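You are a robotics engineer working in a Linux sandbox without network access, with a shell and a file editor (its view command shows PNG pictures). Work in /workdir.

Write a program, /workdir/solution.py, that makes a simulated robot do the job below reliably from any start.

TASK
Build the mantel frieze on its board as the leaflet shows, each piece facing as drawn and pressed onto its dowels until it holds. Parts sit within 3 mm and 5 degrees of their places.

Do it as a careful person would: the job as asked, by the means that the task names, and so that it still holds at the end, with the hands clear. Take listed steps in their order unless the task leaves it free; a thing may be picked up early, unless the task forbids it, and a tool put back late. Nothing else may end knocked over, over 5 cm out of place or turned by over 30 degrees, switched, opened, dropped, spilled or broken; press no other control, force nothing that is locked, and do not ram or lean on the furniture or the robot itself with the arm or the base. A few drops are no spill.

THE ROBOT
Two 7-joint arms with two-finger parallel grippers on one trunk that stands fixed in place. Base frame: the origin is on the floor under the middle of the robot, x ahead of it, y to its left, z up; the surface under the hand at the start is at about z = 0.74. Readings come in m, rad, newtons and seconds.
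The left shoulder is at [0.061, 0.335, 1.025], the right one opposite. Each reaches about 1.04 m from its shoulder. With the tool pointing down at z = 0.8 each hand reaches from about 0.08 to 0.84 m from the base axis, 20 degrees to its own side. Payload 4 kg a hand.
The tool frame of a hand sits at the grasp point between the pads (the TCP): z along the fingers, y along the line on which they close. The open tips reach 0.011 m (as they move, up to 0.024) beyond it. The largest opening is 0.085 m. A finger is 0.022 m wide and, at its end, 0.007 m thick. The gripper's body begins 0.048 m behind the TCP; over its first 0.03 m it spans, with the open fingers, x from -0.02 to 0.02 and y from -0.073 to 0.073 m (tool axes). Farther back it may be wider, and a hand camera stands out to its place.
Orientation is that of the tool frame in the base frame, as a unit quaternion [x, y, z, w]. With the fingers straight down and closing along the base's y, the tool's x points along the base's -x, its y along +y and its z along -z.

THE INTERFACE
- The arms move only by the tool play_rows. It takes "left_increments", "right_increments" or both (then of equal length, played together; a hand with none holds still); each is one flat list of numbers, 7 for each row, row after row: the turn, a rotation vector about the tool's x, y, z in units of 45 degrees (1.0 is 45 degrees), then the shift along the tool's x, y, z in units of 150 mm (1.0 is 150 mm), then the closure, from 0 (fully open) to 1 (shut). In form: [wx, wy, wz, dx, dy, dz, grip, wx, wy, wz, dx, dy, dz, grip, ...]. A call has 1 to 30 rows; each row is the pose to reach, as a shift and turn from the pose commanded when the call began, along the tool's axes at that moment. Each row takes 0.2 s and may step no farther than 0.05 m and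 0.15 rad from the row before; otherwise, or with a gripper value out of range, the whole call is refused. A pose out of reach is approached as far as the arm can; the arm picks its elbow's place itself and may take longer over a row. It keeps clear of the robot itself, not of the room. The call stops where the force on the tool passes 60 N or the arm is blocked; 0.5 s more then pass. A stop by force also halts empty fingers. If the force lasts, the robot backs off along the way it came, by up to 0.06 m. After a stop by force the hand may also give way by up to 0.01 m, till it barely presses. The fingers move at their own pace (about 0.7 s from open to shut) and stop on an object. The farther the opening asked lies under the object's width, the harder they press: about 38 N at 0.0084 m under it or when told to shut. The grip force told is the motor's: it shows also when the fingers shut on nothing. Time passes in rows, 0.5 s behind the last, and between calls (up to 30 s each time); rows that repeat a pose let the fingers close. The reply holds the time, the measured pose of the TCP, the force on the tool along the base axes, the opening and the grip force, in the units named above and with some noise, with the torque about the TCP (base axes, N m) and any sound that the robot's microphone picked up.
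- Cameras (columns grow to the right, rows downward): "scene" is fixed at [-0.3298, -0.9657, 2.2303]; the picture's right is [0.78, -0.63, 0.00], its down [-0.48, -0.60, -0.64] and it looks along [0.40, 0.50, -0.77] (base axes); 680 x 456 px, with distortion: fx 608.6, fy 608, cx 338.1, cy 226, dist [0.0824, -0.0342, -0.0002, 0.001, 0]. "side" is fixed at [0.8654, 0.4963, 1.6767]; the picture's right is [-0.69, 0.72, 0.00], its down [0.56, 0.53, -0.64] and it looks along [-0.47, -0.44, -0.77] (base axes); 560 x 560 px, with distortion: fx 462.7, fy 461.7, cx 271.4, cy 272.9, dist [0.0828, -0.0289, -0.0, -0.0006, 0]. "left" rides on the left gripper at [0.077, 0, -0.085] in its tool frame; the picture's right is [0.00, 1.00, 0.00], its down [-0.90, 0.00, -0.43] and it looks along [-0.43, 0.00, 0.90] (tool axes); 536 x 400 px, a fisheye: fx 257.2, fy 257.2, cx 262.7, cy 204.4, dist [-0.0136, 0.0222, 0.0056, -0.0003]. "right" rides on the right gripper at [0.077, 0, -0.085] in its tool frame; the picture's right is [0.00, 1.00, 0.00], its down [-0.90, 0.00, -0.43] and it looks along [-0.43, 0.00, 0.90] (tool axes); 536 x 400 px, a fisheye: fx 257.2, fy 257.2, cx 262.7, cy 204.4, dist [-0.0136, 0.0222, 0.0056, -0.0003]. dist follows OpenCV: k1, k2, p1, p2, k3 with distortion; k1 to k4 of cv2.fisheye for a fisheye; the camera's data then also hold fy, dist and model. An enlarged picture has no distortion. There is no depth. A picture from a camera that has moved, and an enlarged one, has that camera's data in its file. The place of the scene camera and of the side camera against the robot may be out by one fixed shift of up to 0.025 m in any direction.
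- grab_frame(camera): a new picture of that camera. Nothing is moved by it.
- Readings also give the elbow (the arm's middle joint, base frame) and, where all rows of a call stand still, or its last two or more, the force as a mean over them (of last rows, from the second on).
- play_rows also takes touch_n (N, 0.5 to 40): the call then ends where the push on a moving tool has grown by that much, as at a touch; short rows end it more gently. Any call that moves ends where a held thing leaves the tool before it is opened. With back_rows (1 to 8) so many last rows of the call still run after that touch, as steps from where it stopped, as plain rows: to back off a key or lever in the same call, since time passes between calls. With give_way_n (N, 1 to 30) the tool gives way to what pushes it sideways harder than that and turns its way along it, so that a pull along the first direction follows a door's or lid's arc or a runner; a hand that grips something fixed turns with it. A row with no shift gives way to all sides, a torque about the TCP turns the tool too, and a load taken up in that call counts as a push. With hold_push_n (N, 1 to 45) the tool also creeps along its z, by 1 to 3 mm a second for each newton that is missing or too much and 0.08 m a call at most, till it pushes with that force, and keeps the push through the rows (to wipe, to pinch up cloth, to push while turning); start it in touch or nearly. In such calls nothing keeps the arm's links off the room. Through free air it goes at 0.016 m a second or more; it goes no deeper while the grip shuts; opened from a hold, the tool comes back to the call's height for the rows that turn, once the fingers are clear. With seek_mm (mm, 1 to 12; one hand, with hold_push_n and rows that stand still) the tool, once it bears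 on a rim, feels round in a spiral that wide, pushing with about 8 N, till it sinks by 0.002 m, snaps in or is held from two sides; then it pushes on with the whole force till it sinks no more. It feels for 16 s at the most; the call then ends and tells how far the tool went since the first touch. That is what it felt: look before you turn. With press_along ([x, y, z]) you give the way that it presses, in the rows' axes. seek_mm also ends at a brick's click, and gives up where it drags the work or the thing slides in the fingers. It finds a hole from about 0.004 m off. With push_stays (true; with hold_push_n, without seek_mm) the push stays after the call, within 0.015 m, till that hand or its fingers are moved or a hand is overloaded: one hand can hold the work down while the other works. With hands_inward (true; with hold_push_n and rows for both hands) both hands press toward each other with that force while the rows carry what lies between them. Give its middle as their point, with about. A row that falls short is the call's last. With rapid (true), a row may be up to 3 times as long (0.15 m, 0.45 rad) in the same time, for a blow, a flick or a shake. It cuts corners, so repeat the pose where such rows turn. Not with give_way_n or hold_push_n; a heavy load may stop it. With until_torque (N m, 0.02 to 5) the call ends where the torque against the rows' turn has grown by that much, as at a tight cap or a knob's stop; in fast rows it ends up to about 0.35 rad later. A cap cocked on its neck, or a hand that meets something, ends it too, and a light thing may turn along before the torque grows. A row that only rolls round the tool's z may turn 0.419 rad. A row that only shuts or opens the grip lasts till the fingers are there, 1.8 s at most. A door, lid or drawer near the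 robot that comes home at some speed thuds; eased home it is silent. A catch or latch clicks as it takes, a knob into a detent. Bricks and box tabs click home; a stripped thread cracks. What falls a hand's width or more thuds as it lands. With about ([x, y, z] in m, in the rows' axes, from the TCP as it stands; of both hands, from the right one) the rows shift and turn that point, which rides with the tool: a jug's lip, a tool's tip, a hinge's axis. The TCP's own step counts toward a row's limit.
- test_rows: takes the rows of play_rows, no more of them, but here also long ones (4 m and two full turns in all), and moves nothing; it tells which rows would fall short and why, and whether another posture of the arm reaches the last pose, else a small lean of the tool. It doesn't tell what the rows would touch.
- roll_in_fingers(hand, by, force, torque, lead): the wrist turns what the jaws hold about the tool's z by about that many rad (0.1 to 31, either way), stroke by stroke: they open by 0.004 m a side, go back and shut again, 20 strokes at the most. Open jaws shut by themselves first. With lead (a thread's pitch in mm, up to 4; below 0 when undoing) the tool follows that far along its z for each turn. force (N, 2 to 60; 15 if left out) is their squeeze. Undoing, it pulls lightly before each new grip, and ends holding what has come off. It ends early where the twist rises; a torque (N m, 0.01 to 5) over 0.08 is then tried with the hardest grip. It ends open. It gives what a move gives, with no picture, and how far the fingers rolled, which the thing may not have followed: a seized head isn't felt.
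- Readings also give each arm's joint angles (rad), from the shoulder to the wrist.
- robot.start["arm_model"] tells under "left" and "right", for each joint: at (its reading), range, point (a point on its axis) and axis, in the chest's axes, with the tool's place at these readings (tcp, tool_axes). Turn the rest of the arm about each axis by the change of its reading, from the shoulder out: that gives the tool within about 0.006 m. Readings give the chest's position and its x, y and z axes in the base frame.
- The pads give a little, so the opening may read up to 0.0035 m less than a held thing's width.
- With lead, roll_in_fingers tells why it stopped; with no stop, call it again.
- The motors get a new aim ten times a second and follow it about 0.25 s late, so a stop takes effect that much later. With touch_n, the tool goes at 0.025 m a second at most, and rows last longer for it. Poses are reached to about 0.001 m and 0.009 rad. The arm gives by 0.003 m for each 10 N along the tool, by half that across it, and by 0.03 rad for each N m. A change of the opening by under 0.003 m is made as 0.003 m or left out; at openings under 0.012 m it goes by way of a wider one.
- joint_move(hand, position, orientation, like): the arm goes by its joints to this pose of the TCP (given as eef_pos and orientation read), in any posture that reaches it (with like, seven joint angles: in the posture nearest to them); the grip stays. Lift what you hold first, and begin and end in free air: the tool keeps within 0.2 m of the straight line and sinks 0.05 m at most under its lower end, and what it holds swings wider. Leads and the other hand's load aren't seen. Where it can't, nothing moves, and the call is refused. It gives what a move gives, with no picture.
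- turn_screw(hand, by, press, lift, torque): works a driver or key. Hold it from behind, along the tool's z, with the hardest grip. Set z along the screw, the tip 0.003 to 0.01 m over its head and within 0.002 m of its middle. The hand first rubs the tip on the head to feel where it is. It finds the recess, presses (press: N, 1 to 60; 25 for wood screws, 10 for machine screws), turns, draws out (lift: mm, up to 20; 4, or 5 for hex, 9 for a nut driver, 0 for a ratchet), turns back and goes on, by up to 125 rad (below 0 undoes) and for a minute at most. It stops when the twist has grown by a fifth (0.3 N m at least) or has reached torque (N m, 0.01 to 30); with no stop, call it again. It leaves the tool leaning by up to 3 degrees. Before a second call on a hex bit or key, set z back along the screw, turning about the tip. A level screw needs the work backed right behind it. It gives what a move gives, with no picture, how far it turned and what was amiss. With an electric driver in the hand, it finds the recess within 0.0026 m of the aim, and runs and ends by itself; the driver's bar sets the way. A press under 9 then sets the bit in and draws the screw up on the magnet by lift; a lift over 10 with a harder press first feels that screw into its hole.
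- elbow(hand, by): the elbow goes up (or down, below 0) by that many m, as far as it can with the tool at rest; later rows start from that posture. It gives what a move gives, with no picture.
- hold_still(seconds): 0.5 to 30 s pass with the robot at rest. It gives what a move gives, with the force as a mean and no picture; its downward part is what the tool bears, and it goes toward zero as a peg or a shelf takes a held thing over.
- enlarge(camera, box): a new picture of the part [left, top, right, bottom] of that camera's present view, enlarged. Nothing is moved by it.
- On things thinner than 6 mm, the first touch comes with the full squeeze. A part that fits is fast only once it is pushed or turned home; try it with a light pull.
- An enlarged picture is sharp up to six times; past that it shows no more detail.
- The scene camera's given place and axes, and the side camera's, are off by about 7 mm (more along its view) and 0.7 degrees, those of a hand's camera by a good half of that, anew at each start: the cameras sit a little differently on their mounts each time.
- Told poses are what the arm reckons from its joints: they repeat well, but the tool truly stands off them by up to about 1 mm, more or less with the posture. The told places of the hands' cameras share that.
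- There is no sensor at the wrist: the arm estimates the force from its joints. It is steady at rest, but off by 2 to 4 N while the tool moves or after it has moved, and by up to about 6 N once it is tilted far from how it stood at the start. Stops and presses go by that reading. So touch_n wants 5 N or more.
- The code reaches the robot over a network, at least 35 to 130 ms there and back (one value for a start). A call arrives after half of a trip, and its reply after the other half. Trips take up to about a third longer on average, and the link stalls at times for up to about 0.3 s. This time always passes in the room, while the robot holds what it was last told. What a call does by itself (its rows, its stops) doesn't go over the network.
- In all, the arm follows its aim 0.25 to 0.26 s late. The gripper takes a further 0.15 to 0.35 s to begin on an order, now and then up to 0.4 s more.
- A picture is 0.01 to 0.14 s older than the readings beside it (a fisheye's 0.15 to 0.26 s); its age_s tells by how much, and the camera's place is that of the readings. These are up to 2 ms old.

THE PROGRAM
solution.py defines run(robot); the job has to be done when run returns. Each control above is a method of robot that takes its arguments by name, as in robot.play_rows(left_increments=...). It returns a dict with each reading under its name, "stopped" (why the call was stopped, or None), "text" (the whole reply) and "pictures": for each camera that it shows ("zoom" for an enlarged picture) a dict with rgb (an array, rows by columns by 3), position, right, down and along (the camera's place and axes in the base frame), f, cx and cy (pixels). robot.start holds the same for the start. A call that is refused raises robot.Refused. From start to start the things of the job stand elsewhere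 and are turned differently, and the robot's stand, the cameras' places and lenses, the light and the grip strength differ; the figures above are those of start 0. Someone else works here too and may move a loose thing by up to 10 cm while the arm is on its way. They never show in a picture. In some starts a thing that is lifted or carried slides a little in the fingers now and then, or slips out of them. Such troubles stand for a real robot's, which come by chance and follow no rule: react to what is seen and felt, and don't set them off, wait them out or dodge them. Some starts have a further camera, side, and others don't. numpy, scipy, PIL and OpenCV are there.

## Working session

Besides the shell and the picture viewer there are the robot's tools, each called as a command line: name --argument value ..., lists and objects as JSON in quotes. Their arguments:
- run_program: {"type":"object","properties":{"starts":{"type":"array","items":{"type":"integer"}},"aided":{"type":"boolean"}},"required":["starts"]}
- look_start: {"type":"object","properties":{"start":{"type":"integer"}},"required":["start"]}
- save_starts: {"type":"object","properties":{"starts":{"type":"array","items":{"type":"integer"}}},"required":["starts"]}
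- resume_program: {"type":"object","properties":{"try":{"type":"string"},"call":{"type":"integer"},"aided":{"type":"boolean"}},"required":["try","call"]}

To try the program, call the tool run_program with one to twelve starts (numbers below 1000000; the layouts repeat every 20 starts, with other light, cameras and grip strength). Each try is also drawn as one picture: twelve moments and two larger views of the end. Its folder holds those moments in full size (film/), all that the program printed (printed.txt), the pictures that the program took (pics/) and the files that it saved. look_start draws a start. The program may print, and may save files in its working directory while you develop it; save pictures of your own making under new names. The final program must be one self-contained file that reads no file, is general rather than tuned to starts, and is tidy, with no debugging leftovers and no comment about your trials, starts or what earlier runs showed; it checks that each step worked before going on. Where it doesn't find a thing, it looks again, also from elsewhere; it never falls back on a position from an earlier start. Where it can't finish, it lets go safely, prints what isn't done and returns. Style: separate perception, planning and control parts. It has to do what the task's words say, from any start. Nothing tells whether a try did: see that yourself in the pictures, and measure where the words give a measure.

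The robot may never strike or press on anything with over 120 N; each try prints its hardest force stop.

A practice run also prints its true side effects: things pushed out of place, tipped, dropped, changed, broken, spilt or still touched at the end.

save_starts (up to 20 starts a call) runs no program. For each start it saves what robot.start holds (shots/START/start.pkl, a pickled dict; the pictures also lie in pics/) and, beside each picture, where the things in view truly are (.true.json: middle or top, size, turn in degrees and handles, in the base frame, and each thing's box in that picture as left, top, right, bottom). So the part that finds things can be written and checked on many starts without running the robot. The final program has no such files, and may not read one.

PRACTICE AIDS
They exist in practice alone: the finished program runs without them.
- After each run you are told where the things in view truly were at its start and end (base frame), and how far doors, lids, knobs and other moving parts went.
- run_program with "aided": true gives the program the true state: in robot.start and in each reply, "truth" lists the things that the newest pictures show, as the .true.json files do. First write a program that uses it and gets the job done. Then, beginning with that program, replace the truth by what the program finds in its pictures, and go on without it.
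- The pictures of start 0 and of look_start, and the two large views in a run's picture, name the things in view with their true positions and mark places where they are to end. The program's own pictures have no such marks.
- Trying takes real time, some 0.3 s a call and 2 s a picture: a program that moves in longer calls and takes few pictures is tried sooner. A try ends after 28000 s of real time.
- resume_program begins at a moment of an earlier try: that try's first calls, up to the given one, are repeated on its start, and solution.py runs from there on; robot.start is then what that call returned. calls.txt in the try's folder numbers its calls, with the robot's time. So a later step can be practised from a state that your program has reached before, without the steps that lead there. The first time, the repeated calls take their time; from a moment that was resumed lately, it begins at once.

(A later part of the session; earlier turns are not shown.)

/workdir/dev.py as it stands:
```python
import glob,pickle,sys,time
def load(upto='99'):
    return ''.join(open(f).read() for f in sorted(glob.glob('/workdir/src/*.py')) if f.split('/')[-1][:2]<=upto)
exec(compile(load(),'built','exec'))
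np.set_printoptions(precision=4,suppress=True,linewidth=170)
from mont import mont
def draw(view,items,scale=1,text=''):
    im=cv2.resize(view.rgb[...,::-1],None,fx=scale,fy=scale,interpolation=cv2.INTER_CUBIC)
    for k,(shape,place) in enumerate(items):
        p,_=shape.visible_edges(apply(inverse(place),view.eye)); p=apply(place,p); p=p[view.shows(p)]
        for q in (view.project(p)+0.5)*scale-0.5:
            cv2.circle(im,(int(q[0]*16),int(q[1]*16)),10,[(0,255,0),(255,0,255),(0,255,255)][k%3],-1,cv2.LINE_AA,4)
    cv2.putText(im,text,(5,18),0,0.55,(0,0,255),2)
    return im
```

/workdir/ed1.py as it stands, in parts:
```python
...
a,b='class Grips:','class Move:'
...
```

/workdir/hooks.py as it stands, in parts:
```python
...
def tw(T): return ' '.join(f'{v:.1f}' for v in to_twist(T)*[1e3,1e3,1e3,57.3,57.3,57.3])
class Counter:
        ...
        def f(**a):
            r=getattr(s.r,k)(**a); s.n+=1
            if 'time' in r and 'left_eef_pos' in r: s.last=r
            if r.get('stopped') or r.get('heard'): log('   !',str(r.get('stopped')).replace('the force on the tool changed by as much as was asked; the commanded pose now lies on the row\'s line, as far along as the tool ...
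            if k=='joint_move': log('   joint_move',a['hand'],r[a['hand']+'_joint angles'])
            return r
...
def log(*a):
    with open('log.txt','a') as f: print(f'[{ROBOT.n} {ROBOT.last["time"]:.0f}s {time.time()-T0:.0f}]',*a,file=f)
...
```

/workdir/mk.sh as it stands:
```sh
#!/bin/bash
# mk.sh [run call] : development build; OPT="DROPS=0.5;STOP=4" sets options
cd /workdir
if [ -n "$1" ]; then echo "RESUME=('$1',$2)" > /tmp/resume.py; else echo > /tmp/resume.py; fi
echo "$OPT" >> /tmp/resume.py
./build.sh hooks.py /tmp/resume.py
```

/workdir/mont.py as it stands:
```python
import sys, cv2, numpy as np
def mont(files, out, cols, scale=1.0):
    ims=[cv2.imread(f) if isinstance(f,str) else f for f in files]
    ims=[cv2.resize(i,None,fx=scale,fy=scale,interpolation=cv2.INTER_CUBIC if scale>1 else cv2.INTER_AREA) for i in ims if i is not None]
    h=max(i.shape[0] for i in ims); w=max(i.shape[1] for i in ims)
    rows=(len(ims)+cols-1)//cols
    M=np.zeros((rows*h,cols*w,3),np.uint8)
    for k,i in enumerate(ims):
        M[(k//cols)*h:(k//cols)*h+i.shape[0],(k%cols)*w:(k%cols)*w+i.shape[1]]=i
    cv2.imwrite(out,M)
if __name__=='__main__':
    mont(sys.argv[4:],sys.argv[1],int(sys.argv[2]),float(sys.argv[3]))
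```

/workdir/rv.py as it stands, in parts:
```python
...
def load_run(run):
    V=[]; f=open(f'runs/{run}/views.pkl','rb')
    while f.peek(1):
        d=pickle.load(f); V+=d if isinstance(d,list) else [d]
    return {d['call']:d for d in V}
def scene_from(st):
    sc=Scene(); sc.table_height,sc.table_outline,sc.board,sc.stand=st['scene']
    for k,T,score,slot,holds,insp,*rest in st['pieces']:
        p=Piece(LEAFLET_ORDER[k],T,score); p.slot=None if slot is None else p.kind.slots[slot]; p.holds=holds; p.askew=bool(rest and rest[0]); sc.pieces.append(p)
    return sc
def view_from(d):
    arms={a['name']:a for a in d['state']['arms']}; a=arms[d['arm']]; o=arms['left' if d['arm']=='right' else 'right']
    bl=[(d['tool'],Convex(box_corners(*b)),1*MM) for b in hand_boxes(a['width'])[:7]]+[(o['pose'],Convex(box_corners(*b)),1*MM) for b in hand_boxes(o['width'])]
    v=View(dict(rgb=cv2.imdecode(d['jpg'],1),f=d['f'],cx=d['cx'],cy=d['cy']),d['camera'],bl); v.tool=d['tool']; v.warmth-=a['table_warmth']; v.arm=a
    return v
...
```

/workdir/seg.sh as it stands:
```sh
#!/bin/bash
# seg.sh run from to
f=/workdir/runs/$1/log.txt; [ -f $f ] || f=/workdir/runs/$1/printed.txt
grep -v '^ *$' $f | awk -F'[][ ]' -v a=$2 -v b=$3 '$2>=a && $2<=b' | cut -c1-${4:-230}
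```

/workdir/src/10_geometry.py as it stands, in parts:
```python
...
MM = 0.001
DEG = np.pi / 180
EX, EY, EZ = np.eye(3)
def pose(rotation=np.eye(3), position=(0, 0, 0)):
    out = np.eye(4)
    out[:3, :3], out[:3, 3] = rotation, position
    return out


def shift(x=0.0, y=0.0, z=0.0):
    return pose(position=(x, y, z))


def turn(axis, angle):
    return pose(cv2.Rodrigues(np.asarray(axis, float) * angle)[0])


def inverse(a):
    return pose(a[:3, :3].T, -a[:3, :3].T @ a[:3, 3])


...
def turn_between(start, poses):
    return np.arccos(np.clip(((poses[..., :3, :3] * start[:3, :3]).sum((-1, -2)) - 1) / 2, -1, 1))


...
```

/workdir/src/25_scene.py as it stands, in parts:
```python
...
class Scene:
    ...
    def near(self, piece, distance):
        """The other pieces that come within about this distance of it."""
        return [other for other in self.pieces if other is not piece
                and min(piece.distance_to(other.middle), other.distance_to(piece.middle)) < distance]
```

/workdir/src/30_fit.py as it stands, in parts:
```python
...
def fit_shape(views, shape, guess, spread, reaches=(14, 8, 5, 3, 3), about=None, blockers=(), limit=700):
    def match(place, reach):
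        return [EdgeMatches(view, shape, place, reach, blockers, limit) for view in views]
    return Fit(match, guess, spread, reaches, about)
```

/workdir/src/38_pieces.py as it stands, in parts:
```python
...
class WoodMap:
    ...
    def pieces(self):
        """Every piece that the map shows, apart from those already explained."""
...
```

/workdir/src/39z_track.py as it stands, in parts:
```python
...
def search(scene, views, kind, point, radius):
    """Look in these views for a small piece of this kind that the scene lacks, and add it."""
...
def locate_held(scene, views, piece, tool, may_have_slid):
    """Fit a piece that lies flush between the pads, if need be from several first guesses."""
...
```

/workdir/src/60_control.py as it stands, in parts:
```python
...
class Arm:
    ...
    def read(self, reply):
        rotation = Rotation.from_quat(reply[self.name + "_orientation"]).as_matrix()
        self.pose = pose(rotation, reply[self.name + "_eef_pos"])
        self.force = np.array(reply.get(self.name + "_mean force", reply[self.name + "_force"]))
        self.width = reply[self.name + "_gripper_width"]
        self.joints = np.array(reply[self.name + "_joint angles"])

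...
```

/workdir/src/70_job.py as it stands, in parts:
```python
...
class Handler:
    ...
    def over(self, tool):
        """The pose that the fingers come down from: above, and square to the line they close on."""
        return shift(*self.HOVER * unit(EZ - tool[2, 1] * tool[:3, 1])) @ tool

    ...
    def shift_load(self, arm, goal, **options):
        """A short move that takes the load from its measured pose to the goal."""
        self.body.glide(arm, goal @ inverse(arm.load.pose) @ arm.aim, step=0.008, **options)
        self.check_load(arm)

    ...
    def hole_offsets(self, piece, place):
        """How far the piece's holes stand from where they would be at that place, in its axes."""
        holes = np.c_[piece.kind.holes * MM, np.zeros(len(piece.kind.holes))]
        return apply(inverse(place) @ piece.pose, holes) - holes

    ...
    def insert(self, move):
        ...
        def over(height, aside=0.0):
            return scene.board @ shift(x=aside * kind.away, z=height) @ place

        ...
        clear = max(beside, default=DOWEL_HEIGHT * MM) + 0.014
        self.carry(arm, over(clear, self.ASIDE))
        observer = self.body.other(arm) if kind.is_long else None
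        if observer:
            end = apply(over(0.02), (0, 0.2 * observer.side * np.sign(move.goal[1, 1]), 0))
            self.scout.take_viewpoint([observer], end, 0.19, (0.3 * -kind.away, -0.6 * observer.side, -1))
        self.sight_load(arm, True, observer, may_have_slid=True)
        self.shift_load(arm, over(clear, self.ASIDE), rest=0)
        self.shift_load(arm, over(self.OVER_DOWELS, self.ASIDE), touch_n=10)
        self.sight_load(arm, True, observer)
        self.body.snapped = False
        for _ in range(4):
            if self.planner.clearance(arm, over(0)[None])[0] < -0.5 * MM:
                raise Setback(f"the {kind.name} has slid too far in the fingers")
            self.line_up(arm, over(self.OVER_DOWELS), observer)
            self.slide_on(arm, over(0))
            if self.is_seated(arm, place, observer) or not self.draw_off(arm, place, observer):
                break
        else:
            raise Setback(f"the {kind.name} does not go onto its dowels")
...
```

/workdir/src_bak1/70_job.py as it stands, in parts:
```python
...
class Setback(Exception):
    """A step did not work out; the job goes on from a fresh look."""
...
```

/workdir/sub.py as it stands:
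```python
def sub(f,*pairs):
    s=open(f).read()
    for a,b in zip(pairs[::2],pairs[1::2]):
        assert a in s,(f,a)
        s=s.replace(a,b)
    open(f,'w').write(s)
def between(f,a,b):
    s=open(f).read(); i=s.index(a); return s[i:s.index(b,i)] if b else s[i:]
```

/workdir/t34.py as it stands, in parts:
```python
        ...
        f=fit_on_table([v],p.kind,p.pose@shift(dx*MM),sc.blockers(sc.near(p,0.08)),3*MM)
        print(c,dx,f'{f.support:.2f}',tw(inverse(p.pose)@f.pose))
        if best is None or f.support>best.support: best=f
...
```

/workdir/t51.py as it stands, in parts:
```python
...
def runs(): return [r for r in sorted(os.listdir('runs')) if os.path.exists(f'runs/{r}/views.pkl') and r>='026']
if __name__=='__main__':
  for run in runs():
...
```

```bash
cd /workdir; python3 rv.py 044_start81 "[173,175,184]" 1; cp v/a.png v/b.png; python3 rv.py 044_start89 "[636,639,642]" 1; python3 -c "
import cv2
from mont import mont
mont([cv2.imread('v/b.png'),cv2.imread('v/a.png')],'v/a.png',1,0.9)"
```

```text
(no output)
```

View /workdir/v/a.png

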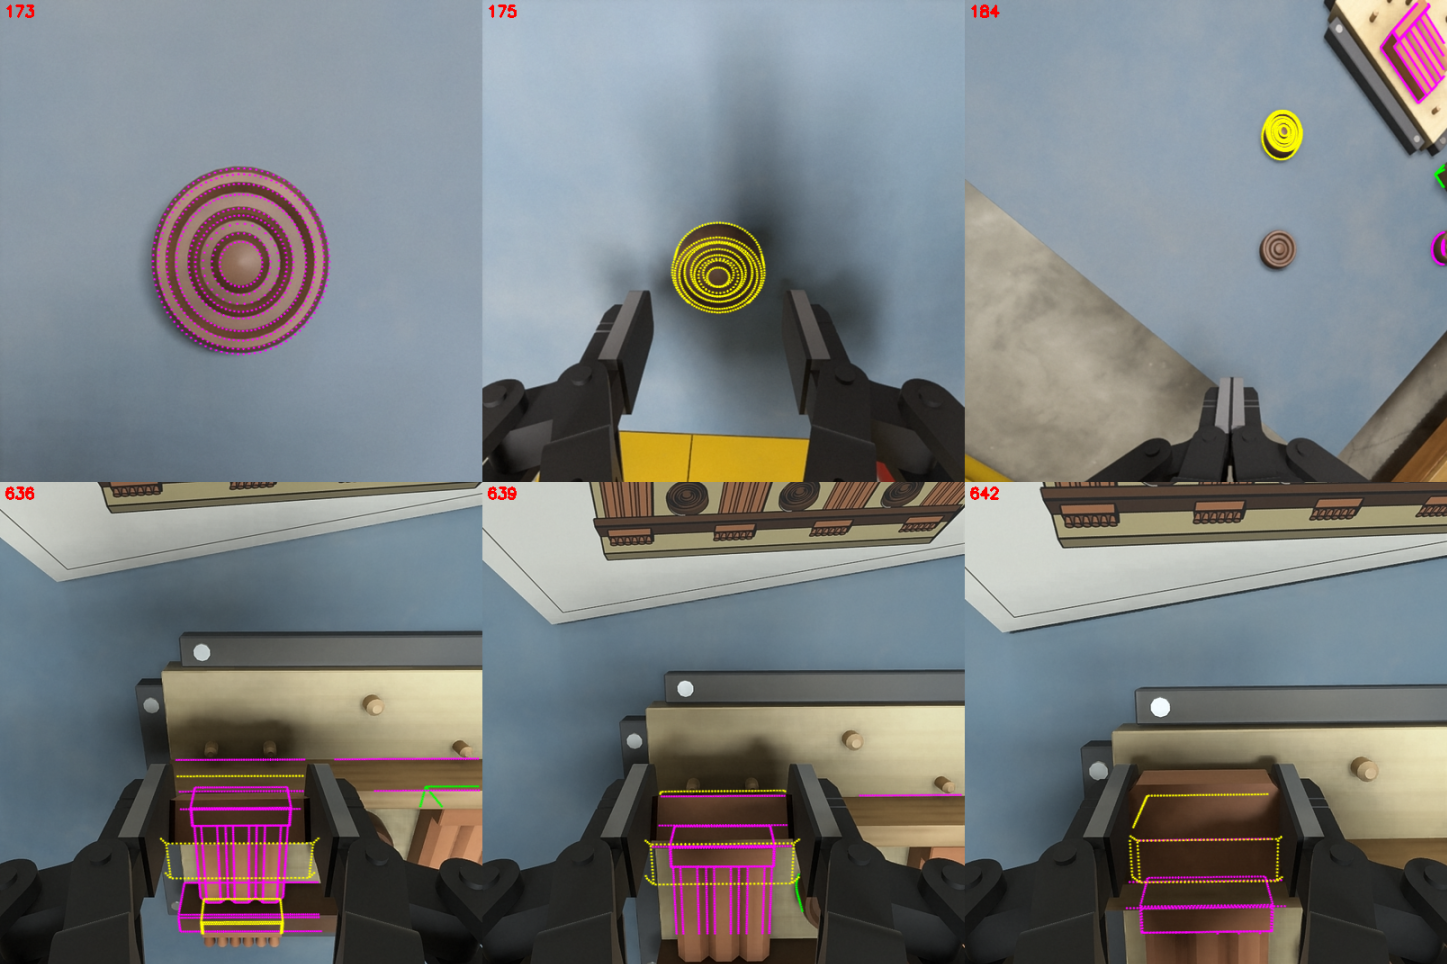

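```bash
cd /workdir; cat > t54.py <<'E'
from rv import *
R=load_run('044_start89'); ims=[]
for c in (629,636,639,642,):
    v=view_from(R[c]); im=v.rgb[...,::-1]; h,w=im.shape[:2]
    im=cv2.resize(im[int(h*.45):,int(w*.2):int(w*.8)],None,fx=2.2,fy=2.2,interpolation=cv2.INTER_CUBIC); im=(255*(im/255.)**0.6).astype(np.uint8); ims.append(im)
mont(ims,'v/a.png',2,1)
E
python3 t54.py; ./seg.sh 044_start89 620 630
```

```text
[620 1274s 900]   release 
[622 1276s 901] == checkpoint tall block
[624 1280s 903] refresh [0, 0, 0, 0, 0, 4, 1] tall0(0.367,-0.173,120) 0.11
[624 1280s 904] MOVE tall block left w48 tilt 0/0 to [0.611 0.23  0.758] slot q [-1.201  0.344 -0.559]
[629 1295s 910] track True 0.89 0.3 -1.3 0.7 0.0 -0.1 -0.1
```

View /workdir/v/a.png

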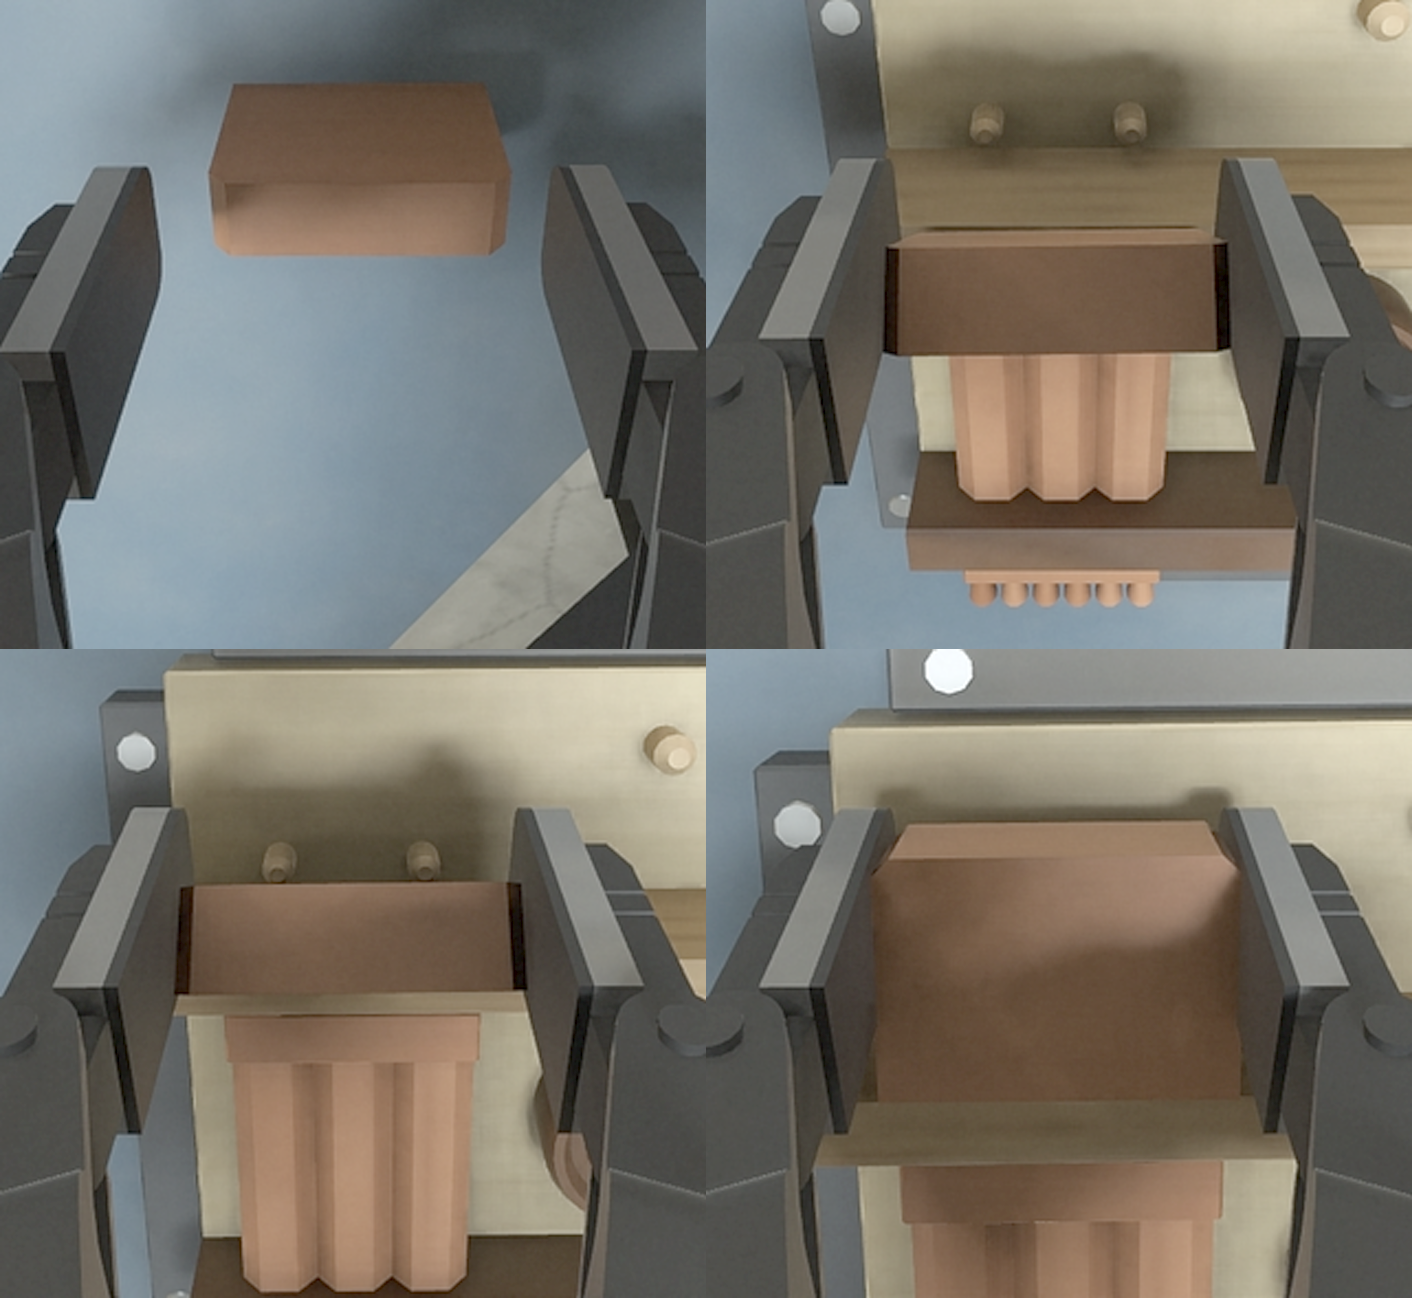

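```bash
cd /workdir; cat > t55.py <<'E'
from t51 import *
def held_fits(scene, views, piece, tool, angles):
    def about_pads(axis, angle):
        return shift(z=0.012) @ turn(axis, angle) @ shift(z=-0.012)
    held, is_long = inverse(tool) @ piece.pose, piece.kind.is_long
    pinched = held[:3, np.abs(held[1, :3]).argmax()]
    held = about_pads(EX, -np.arctan(pinched[2] / pinched[1])) @ held
    slides = [shift(z=z*MM)@about_pads(EY, angle * DEG) for angle,z in angles]
    spread = [3 * MM, 0.8 * MM, 3 * MM, *((0.002, 0.02) if is_long else (0.01, 0.06)), 0.015]
    blockers = scene.blockers(scene.near(piece, 0.08))
    return [fit_shape(views, piece.kind.shape, guess, spread, (10, 6, 4, 3), tool, blockers, 500) for guess in tool @ np.array(slides) @ held]
def cases(run):
    R=load_run(run); prev=None
    for c in sorted(R):
        d=R[c]; i=['left','right'].index(d['arm']); k=d['load'][i]
        if k is not None and k!=prev:
            sc=scene_from(d['state']); p=sc.pieces[k]
            if not p.kind.is_long: yield c,sc,p,view_from(d)
        prev=k
if __name__=='__main__':
  for run in [r for r in runs() if r[:3] in sys.argv[1].split(',')][int(sys.argv[2])::2]:
    for c,sc,p,v in cases(run):
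        f0=locate_held(sc,[v],p,v.tool,True)
        A=[(a*s,z) for a in (24,32,40,48) for s in (1,-1) for z in (0,5)]
        F=held_fits(sc,[v],p,v.tool,A); j=int(np.argmax([f.support for f in F])); f=F[j]
        s=lambda f: tw(inverse(v.tool)@f.pose@inverse(p.pose)@v.tool)
        if f.support>f0.support-0.03 or turn_between(p.pose,f0.pose)>6*DEG: print(run,c,p.kind.name[:4],f'{f0.support:.2f}',s(f0),'|',A[j],f'{f.support:.2f}',s(f),flush=True)
E
(timeout 560 python3 t55.py 044 0 > /tmp/a.txt & timeout 560 python3 t55.py 044 1 > /tmp/b.txt; wait); cat /tmp/a.txt /tmp/b.txt
```

```text
044_start80 564 tall 0.92 -0.5 0.1 0.2 -0.1 0.2 0.3 | (40, 5) 0.94 -15.8 -0.2 18.8 -0.3 45.5 0.3
044_start80 598 tall 0.90 -0.8 -0.0 1.8 -0.5 0.3 0.5 | (-24, 5) 0.92 7.9 0.0 5.7 -0.1 -29.8 0.7
044_start80 613 tall 0.98 -2.3 -0.1 1.6 -0.1 3.1 0.1 | (32, 0) 0.96 -6.1 -0.3 1.2 -0.0 17.8 0.1
044_start80 628 tall 0.65 -0.2 0.1 0.5 0.2 0.2 0.0 | (40, 5) 0.79 -11.1 0.0 14.7 0.1 45.4 -0.2
044_start82 570 tall 0.74 -0.2 0.1 -0.2 0.1 0.3 -0.4 | (48, 5) 0.78 -8.3 0.0 10.2 0.2 48.1 -0.1
044_start82 600 tall 0.99 -0.5 -0.0 0.9 -0.0 0.6 -0.0 | (24, 0) 0.96 -4.9 -0.1 0.5 0.0 17.2 -0.0
044_start82 615 tall 0.68 -0.0 0.0 0.4 -0.1 0.1 0.1 | (40, 5) 0.80 -9.4 -0.4 12.0 -0.1 43.6 0.2
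044_start82 652 tall 0.75 -0.6 -0.1 0.6 -0.1 0.1 0.2 | (48, 5) 0.75 -14.5 -0.5 17.7 -0.1 45.8 0.3
044_start84 395 toot 0.81 0.2 0.0 1.7 -0.0 -0.1 -0.0 | (-24, 0) 0.80 0.1 0.0 2.1 -0.1 -1.0 -0.1
044_start84 424 toot 0.82 0.0 0.0 2.5 -0.2 -0.9 0.0 | (-24, 0) 0.82 -0.1 0.0 2.8 -0.2 -1.6 -0.0
044_start84 451 toot 0.92 -0.1 -0.1 0.3 -0.0 -0.5 -0.0 | (-24, 0) 0.91 0.0 -0.1 0.2 -0.0 -0.9 -0.0
044_start84 525 tall 1.00 0.1 0.0 -0.5 0.1 0.2 0.2 | (-24, 0) 0.97 2.2 0.0 -0.9 0.1 -5.3 0.2
044_start86 214 groo 0.74 0.4 0.1 0.7 0.1 -0.5 -0.1 | (-24, 5) 0.71 0.6 0.1 0.8 0.1 -1.0 -0.1
044_start86 581 tall 0.94 0.2 0.1 0.1 0.2 -1.9 -0.1 | (24, 0) 0.95 -5.7 -0.0 0.3 0.2 18.0 -0.0
044_start86 626 tall 0.92 -0.0 0.1 0.6 0.3 0.0 -0.1 | (-24, 5) 0.91 2.5 0.0 0.1 0.3 -6.4 -0.1
044_start86 680 tall 0.87 0.4 0.1 0.1 0.0 0.1 -0.3 | (-24, 5) 0.90 8.8 0.2 4.2 -0.1 -29.1 -0.4
044_start86 716 tall 0.88 -0.2 -0.0 0.8 0.1 0.1 0.1 | (48, 0) 0.93 -8.6 0.2 -0.4 0.0 49.4 -0.2
044_start88 619 tall 0.96 -3.3 -0.1 2.3 -0.0 5.4 0.1 | (24, 0) 0.94 -7.0 0.0 2.0 -0.0 20.3 0.0
044_start88 689 tall 0.99 0.3 0.1 0.4 -0.1 -0.1 -0.0 | (-24, 5) 0.98 1.7 0.1 0.1 -0.1 -3.6 -0.0
044_start90 270 rose 0.67 0.3 -0.0 0.4 0.1 0.4 -0.1 | (-24, 5) 0.66 0.3 -0.0 0.9 0.1 -0.7 -0.1
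044_start90 407 toot 0.75 0.5 0.0 1.4 0.1 0.0 -0.0 | (-24, 0) 0.75 0.4 0.0 1.7 0.1 -0.5 -0.1
044_start90 466 toot 0.87 0.1 -0.0 0.1 -0.1 -0.1 0.0 | (24, 0) 0.85 -0.5 -0.0 0.4 -0.1 1.9 0.0
044_start90 606 tall 0.94 -0.1 -0.1 0.7 -0.1 0.1 0.3 | (-24, 5) 0.93 8.2 -0.1 5.1 0.2 -29.5 0.6
044_start90 637 tall 0.91 -0.3 0.0 7.3 0.3 0.4 0.0 | (40, 0) 0.94 -8.7 0.1 4.8 0.3 41.9 -0.1
044_start90 751 tall 0.88 -0.4 -0.0 0.6 -0.0 -0.2 -0.1 | (-24, 5) 0.93 7.8 -0.0 5.1 0.1 -29.8 0.0
044_start81 501 tall 0.99 -0.5 -0.0 0.8 -0.2 1.4 -0.2 | (24, 0) 0.96 -4.8 0.3 0.2 -0.1 17.9 -0.4
044_start81 546 tall 0.90 -0.1 0.1 0.0 -0.1 0.3 -0.1 | (-24, 5) 0.89 2.8 -0.2 -0.5 -0.1 -7.3 -0.0
044_start81 564 tall 0.65 -0.0 0.1 -0.6 -0.1 0.1 -0.1 | (40, 5) 0.75 -10.2 -0.2 12.5 -0.1 44.9 0.2
044_start81 659 tall 0.67 -0.2 0.2 -0.5 0.1 0.2 -0.6 | (48, 5) 0.75 -11.6 -0.0 13.8 0.3 45.1 -0.3
044_start83 351 toot 0.85 -0.3 0.0 0.4 -0.1 -0.6 -0.0 | (-24, 0) 0.84 -0.1 -0.0 0.2 -0.1 -1.1 -0.0
044_start83 373 toot 0.71 0.1 -0.1 2.2 -0.1 -0.5 -0.1 | (-24, 0) 0.70 -0.1 -0.1 2.6 -0.0 -1.3 -0.0
044_start85 328 toot 0.90 -0.8 0.1 1.4 -0.1 0.1 -0.1 | (-24, 0) 0.90 -0.7 0.1 1.3 -0.0 -0.2 -0.1
044_start85 578 tall 0.86 -0.9 0.1 2.3 -0.1 3.7 -0.1 | (-32, 5) 0.93 7.7 -0.0 7.1 -0.2 -28.1 -0.2
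044_start85 593 tall 0.98 -2.5 -0.1 1.2 -0.1 3.7 0.1 | (24, 0) 0.96 -6.3 -0.3 0.8 -0.1 18.9 0.1
044_start85 653 tall 0.95 1.2 0.1 11.4 -0.0 -0.8 -0.1 | (-24, 5) 0.94 1.2 0.1 11.3 -0.0 -1.0 -0.1
044_start85 681 tall 0.88 0.5 0.0 0.6 -0.1 -0.2 0.1 | (-24, 5) 0.89 9.1 0.1 3.9 -0.0 -28.2 0.1
044_start85 730 tall 0.69 0.2 0.1 -0.6 -0.1 0.1 -0.1 | (48, 5) 0.78 -12.3 -0.7 15.4 0.0 46.2 0.2
044_start87 166 groo 0.72 -0.4 -0.1 -0.1 -0.2 -0.6 0.1 | (-24, 0) 0.72 0.0 -0.0 -0.1 -0.0 -1.8 0.2
044_start87 398 toot 0.94 -0.2 -0.0 -0.1 0.2 -0.3 0.1 | (-24, 0) 0.93 -0.1 -0.0 -0.2 0.2 -0.7 0.1
044_start87 428 toot 0.90 -0.2 -0.1 -0.2 0.2 -0.3 0.3 | (-24, 0) 0.90 -0.1 -0.1 -0.4 0.2 -0.8 0.3
044_start87 501 tall 0.95 -0.2 -0.0 -0.5 0.0 0.5 -0.0 | (-32, 5) 0.93 9.2 0.1 6.4 0.0 -35.6 0.1
044_start87 563 tall 0.95 -1.6 -0.2 0.9 0.2 6.6 0.1 | (24, 5) 0.82 -5.3 0.1 0.8 0.1 21.0 0.0
044_start87 607 tall 0.97 -3.8 0.1 2.0 0.2 5.9 -0.1 | (-24, 0) 0.95 -0.0 -0.0 -0.1 0.3 -1.5 -0.0
044_start89 478 toot 0.74 -2.3 0.2 -0.1 -0.1 10.2 -0.1 | (24, 5) 0.74 -2.4 0.2 -0.1 -0.1 10.7 -0.1
044_start89 521 toot 0.77 -0.9 0.0 0.2 -0.0 -0.3 0.1 | (-24, 0) 0.76 -0.7 0.0 0.1 -0.0 -0.7 0.1
044_start89 618 tall 0.97 -2.2 -0.2 1.7 0.1 3.2 0.0 | (32, 0) 0.96 -6.1 -0.2 1.2 0.1 18.8 0.0
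044_start89 636 tall 0.56 -3.2 0.0 1.7 0.1 -9.7 -0.3 | (-32, 0) 0.70 3.9 -0.0 7.8 -0.0 -37.8 -0.6
044_start89 664 tall 0.88 0.0 -0.2 -0.0 -0.0 0.1 -0.1 | (-48, 5) 0.98 9.8 -0.1 10.0 0.0 -48.1 -0.1
044_start89 733 tall 0.98 -2.1 -0.1 0.9 -0.1 2.9 0.0 | (24, 0) 0.96 -6.0 0.0 0.4 -0.1 18.4 -0.0
044_start91 143 groo 0.73 -0.1 0.1 0.3 -0.0 -0.1 0.3 | (-24, 0) 0.72 -0.1 0.1 0.4 0.0 -0.4 0.3
044_start91 569 tall 0.99 -0.7 -0.0 0.7 -0.2 -0.1 0.1 | (24, 0) 0.96 -5.4 0.6 0.3 -0.3 17.4 0.0
044_start91 584 tall 0.73 0.0 0.1 -0.2 0.2 0.2 -0.2 | (40, 5) 0.81 -10.4 0.0 12.4 0.2 43.5 -0.2
044_start91 616 tall 0.98 -1.3 -0.0 1.0 0.1 2.3 0.0 | (24, 0) 0.97 -4.9 -0.5 0.5 0.1 17.0 0.1
```

```bash
cd /workdir; cat > t56.py <<'E'
import glob,re
n=0
for f in sorted(glob.glob('runs/0[234]*/log.txt')):
    L=open(f).read().split('\n'); k=None
    for i,l in enumerate(L):
        if 'picked' in l or 'both hold' in l: k=0
        if ' MOVE ' in l or 'HANDOVER' in l: kind=l.split(']')[1][:14]
        m=re.search(r'held .*\| at (\S+) (\S+) (\S+) .*B ',l)
        if m and k is not None:
            k+=1
            if k==2:
                n+=1
                if float(m[3])>13.5 or 'touch' in L[i-1]: print(f.split('/')[1],kind,'touch' in L[i-1],l[:110],'>>',[x.split(']')[1][:40] for x in L[i+1:i+9] if 'SETBACK' in x or 'snap' in x or 'release' in x][:2])
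print(n)
E
python3 t56.py
```

```text
044_start89  MOVE tall blo True [639 1310s 921]   held 0.51 slide -0.7 0.9 2.0 -0.0 -4.3 -0.3 | at 1.9 -1.4 30.1 -0.2 4.3 0.6 |  B -0.1 0.1 -0 >> [' SETBACK the tall block does not lie in ', '   release ']
792
```

```bash
cd /workdir; python3 - <<'E'
from sub import *
sub('src/70_job.py','''        self.shift_load(arm, over(self.OVER_DOWELS, self.ASIDE), touch_n=10)
''','''        self.shift_load(arm, over(self.OVER_DOWELS, self.ASIDE), touch_n=10)
        if self.hole_offsets(piece, over(self.OVER_DOWELS))[:, 2].min() > 5 * MM:
            raise Setback(f"the {kind.name} met something on its way down to the dowels")
''')
E
awk 'length>110' src/*.py; ./mk.sh
```

```text
(no output)
```

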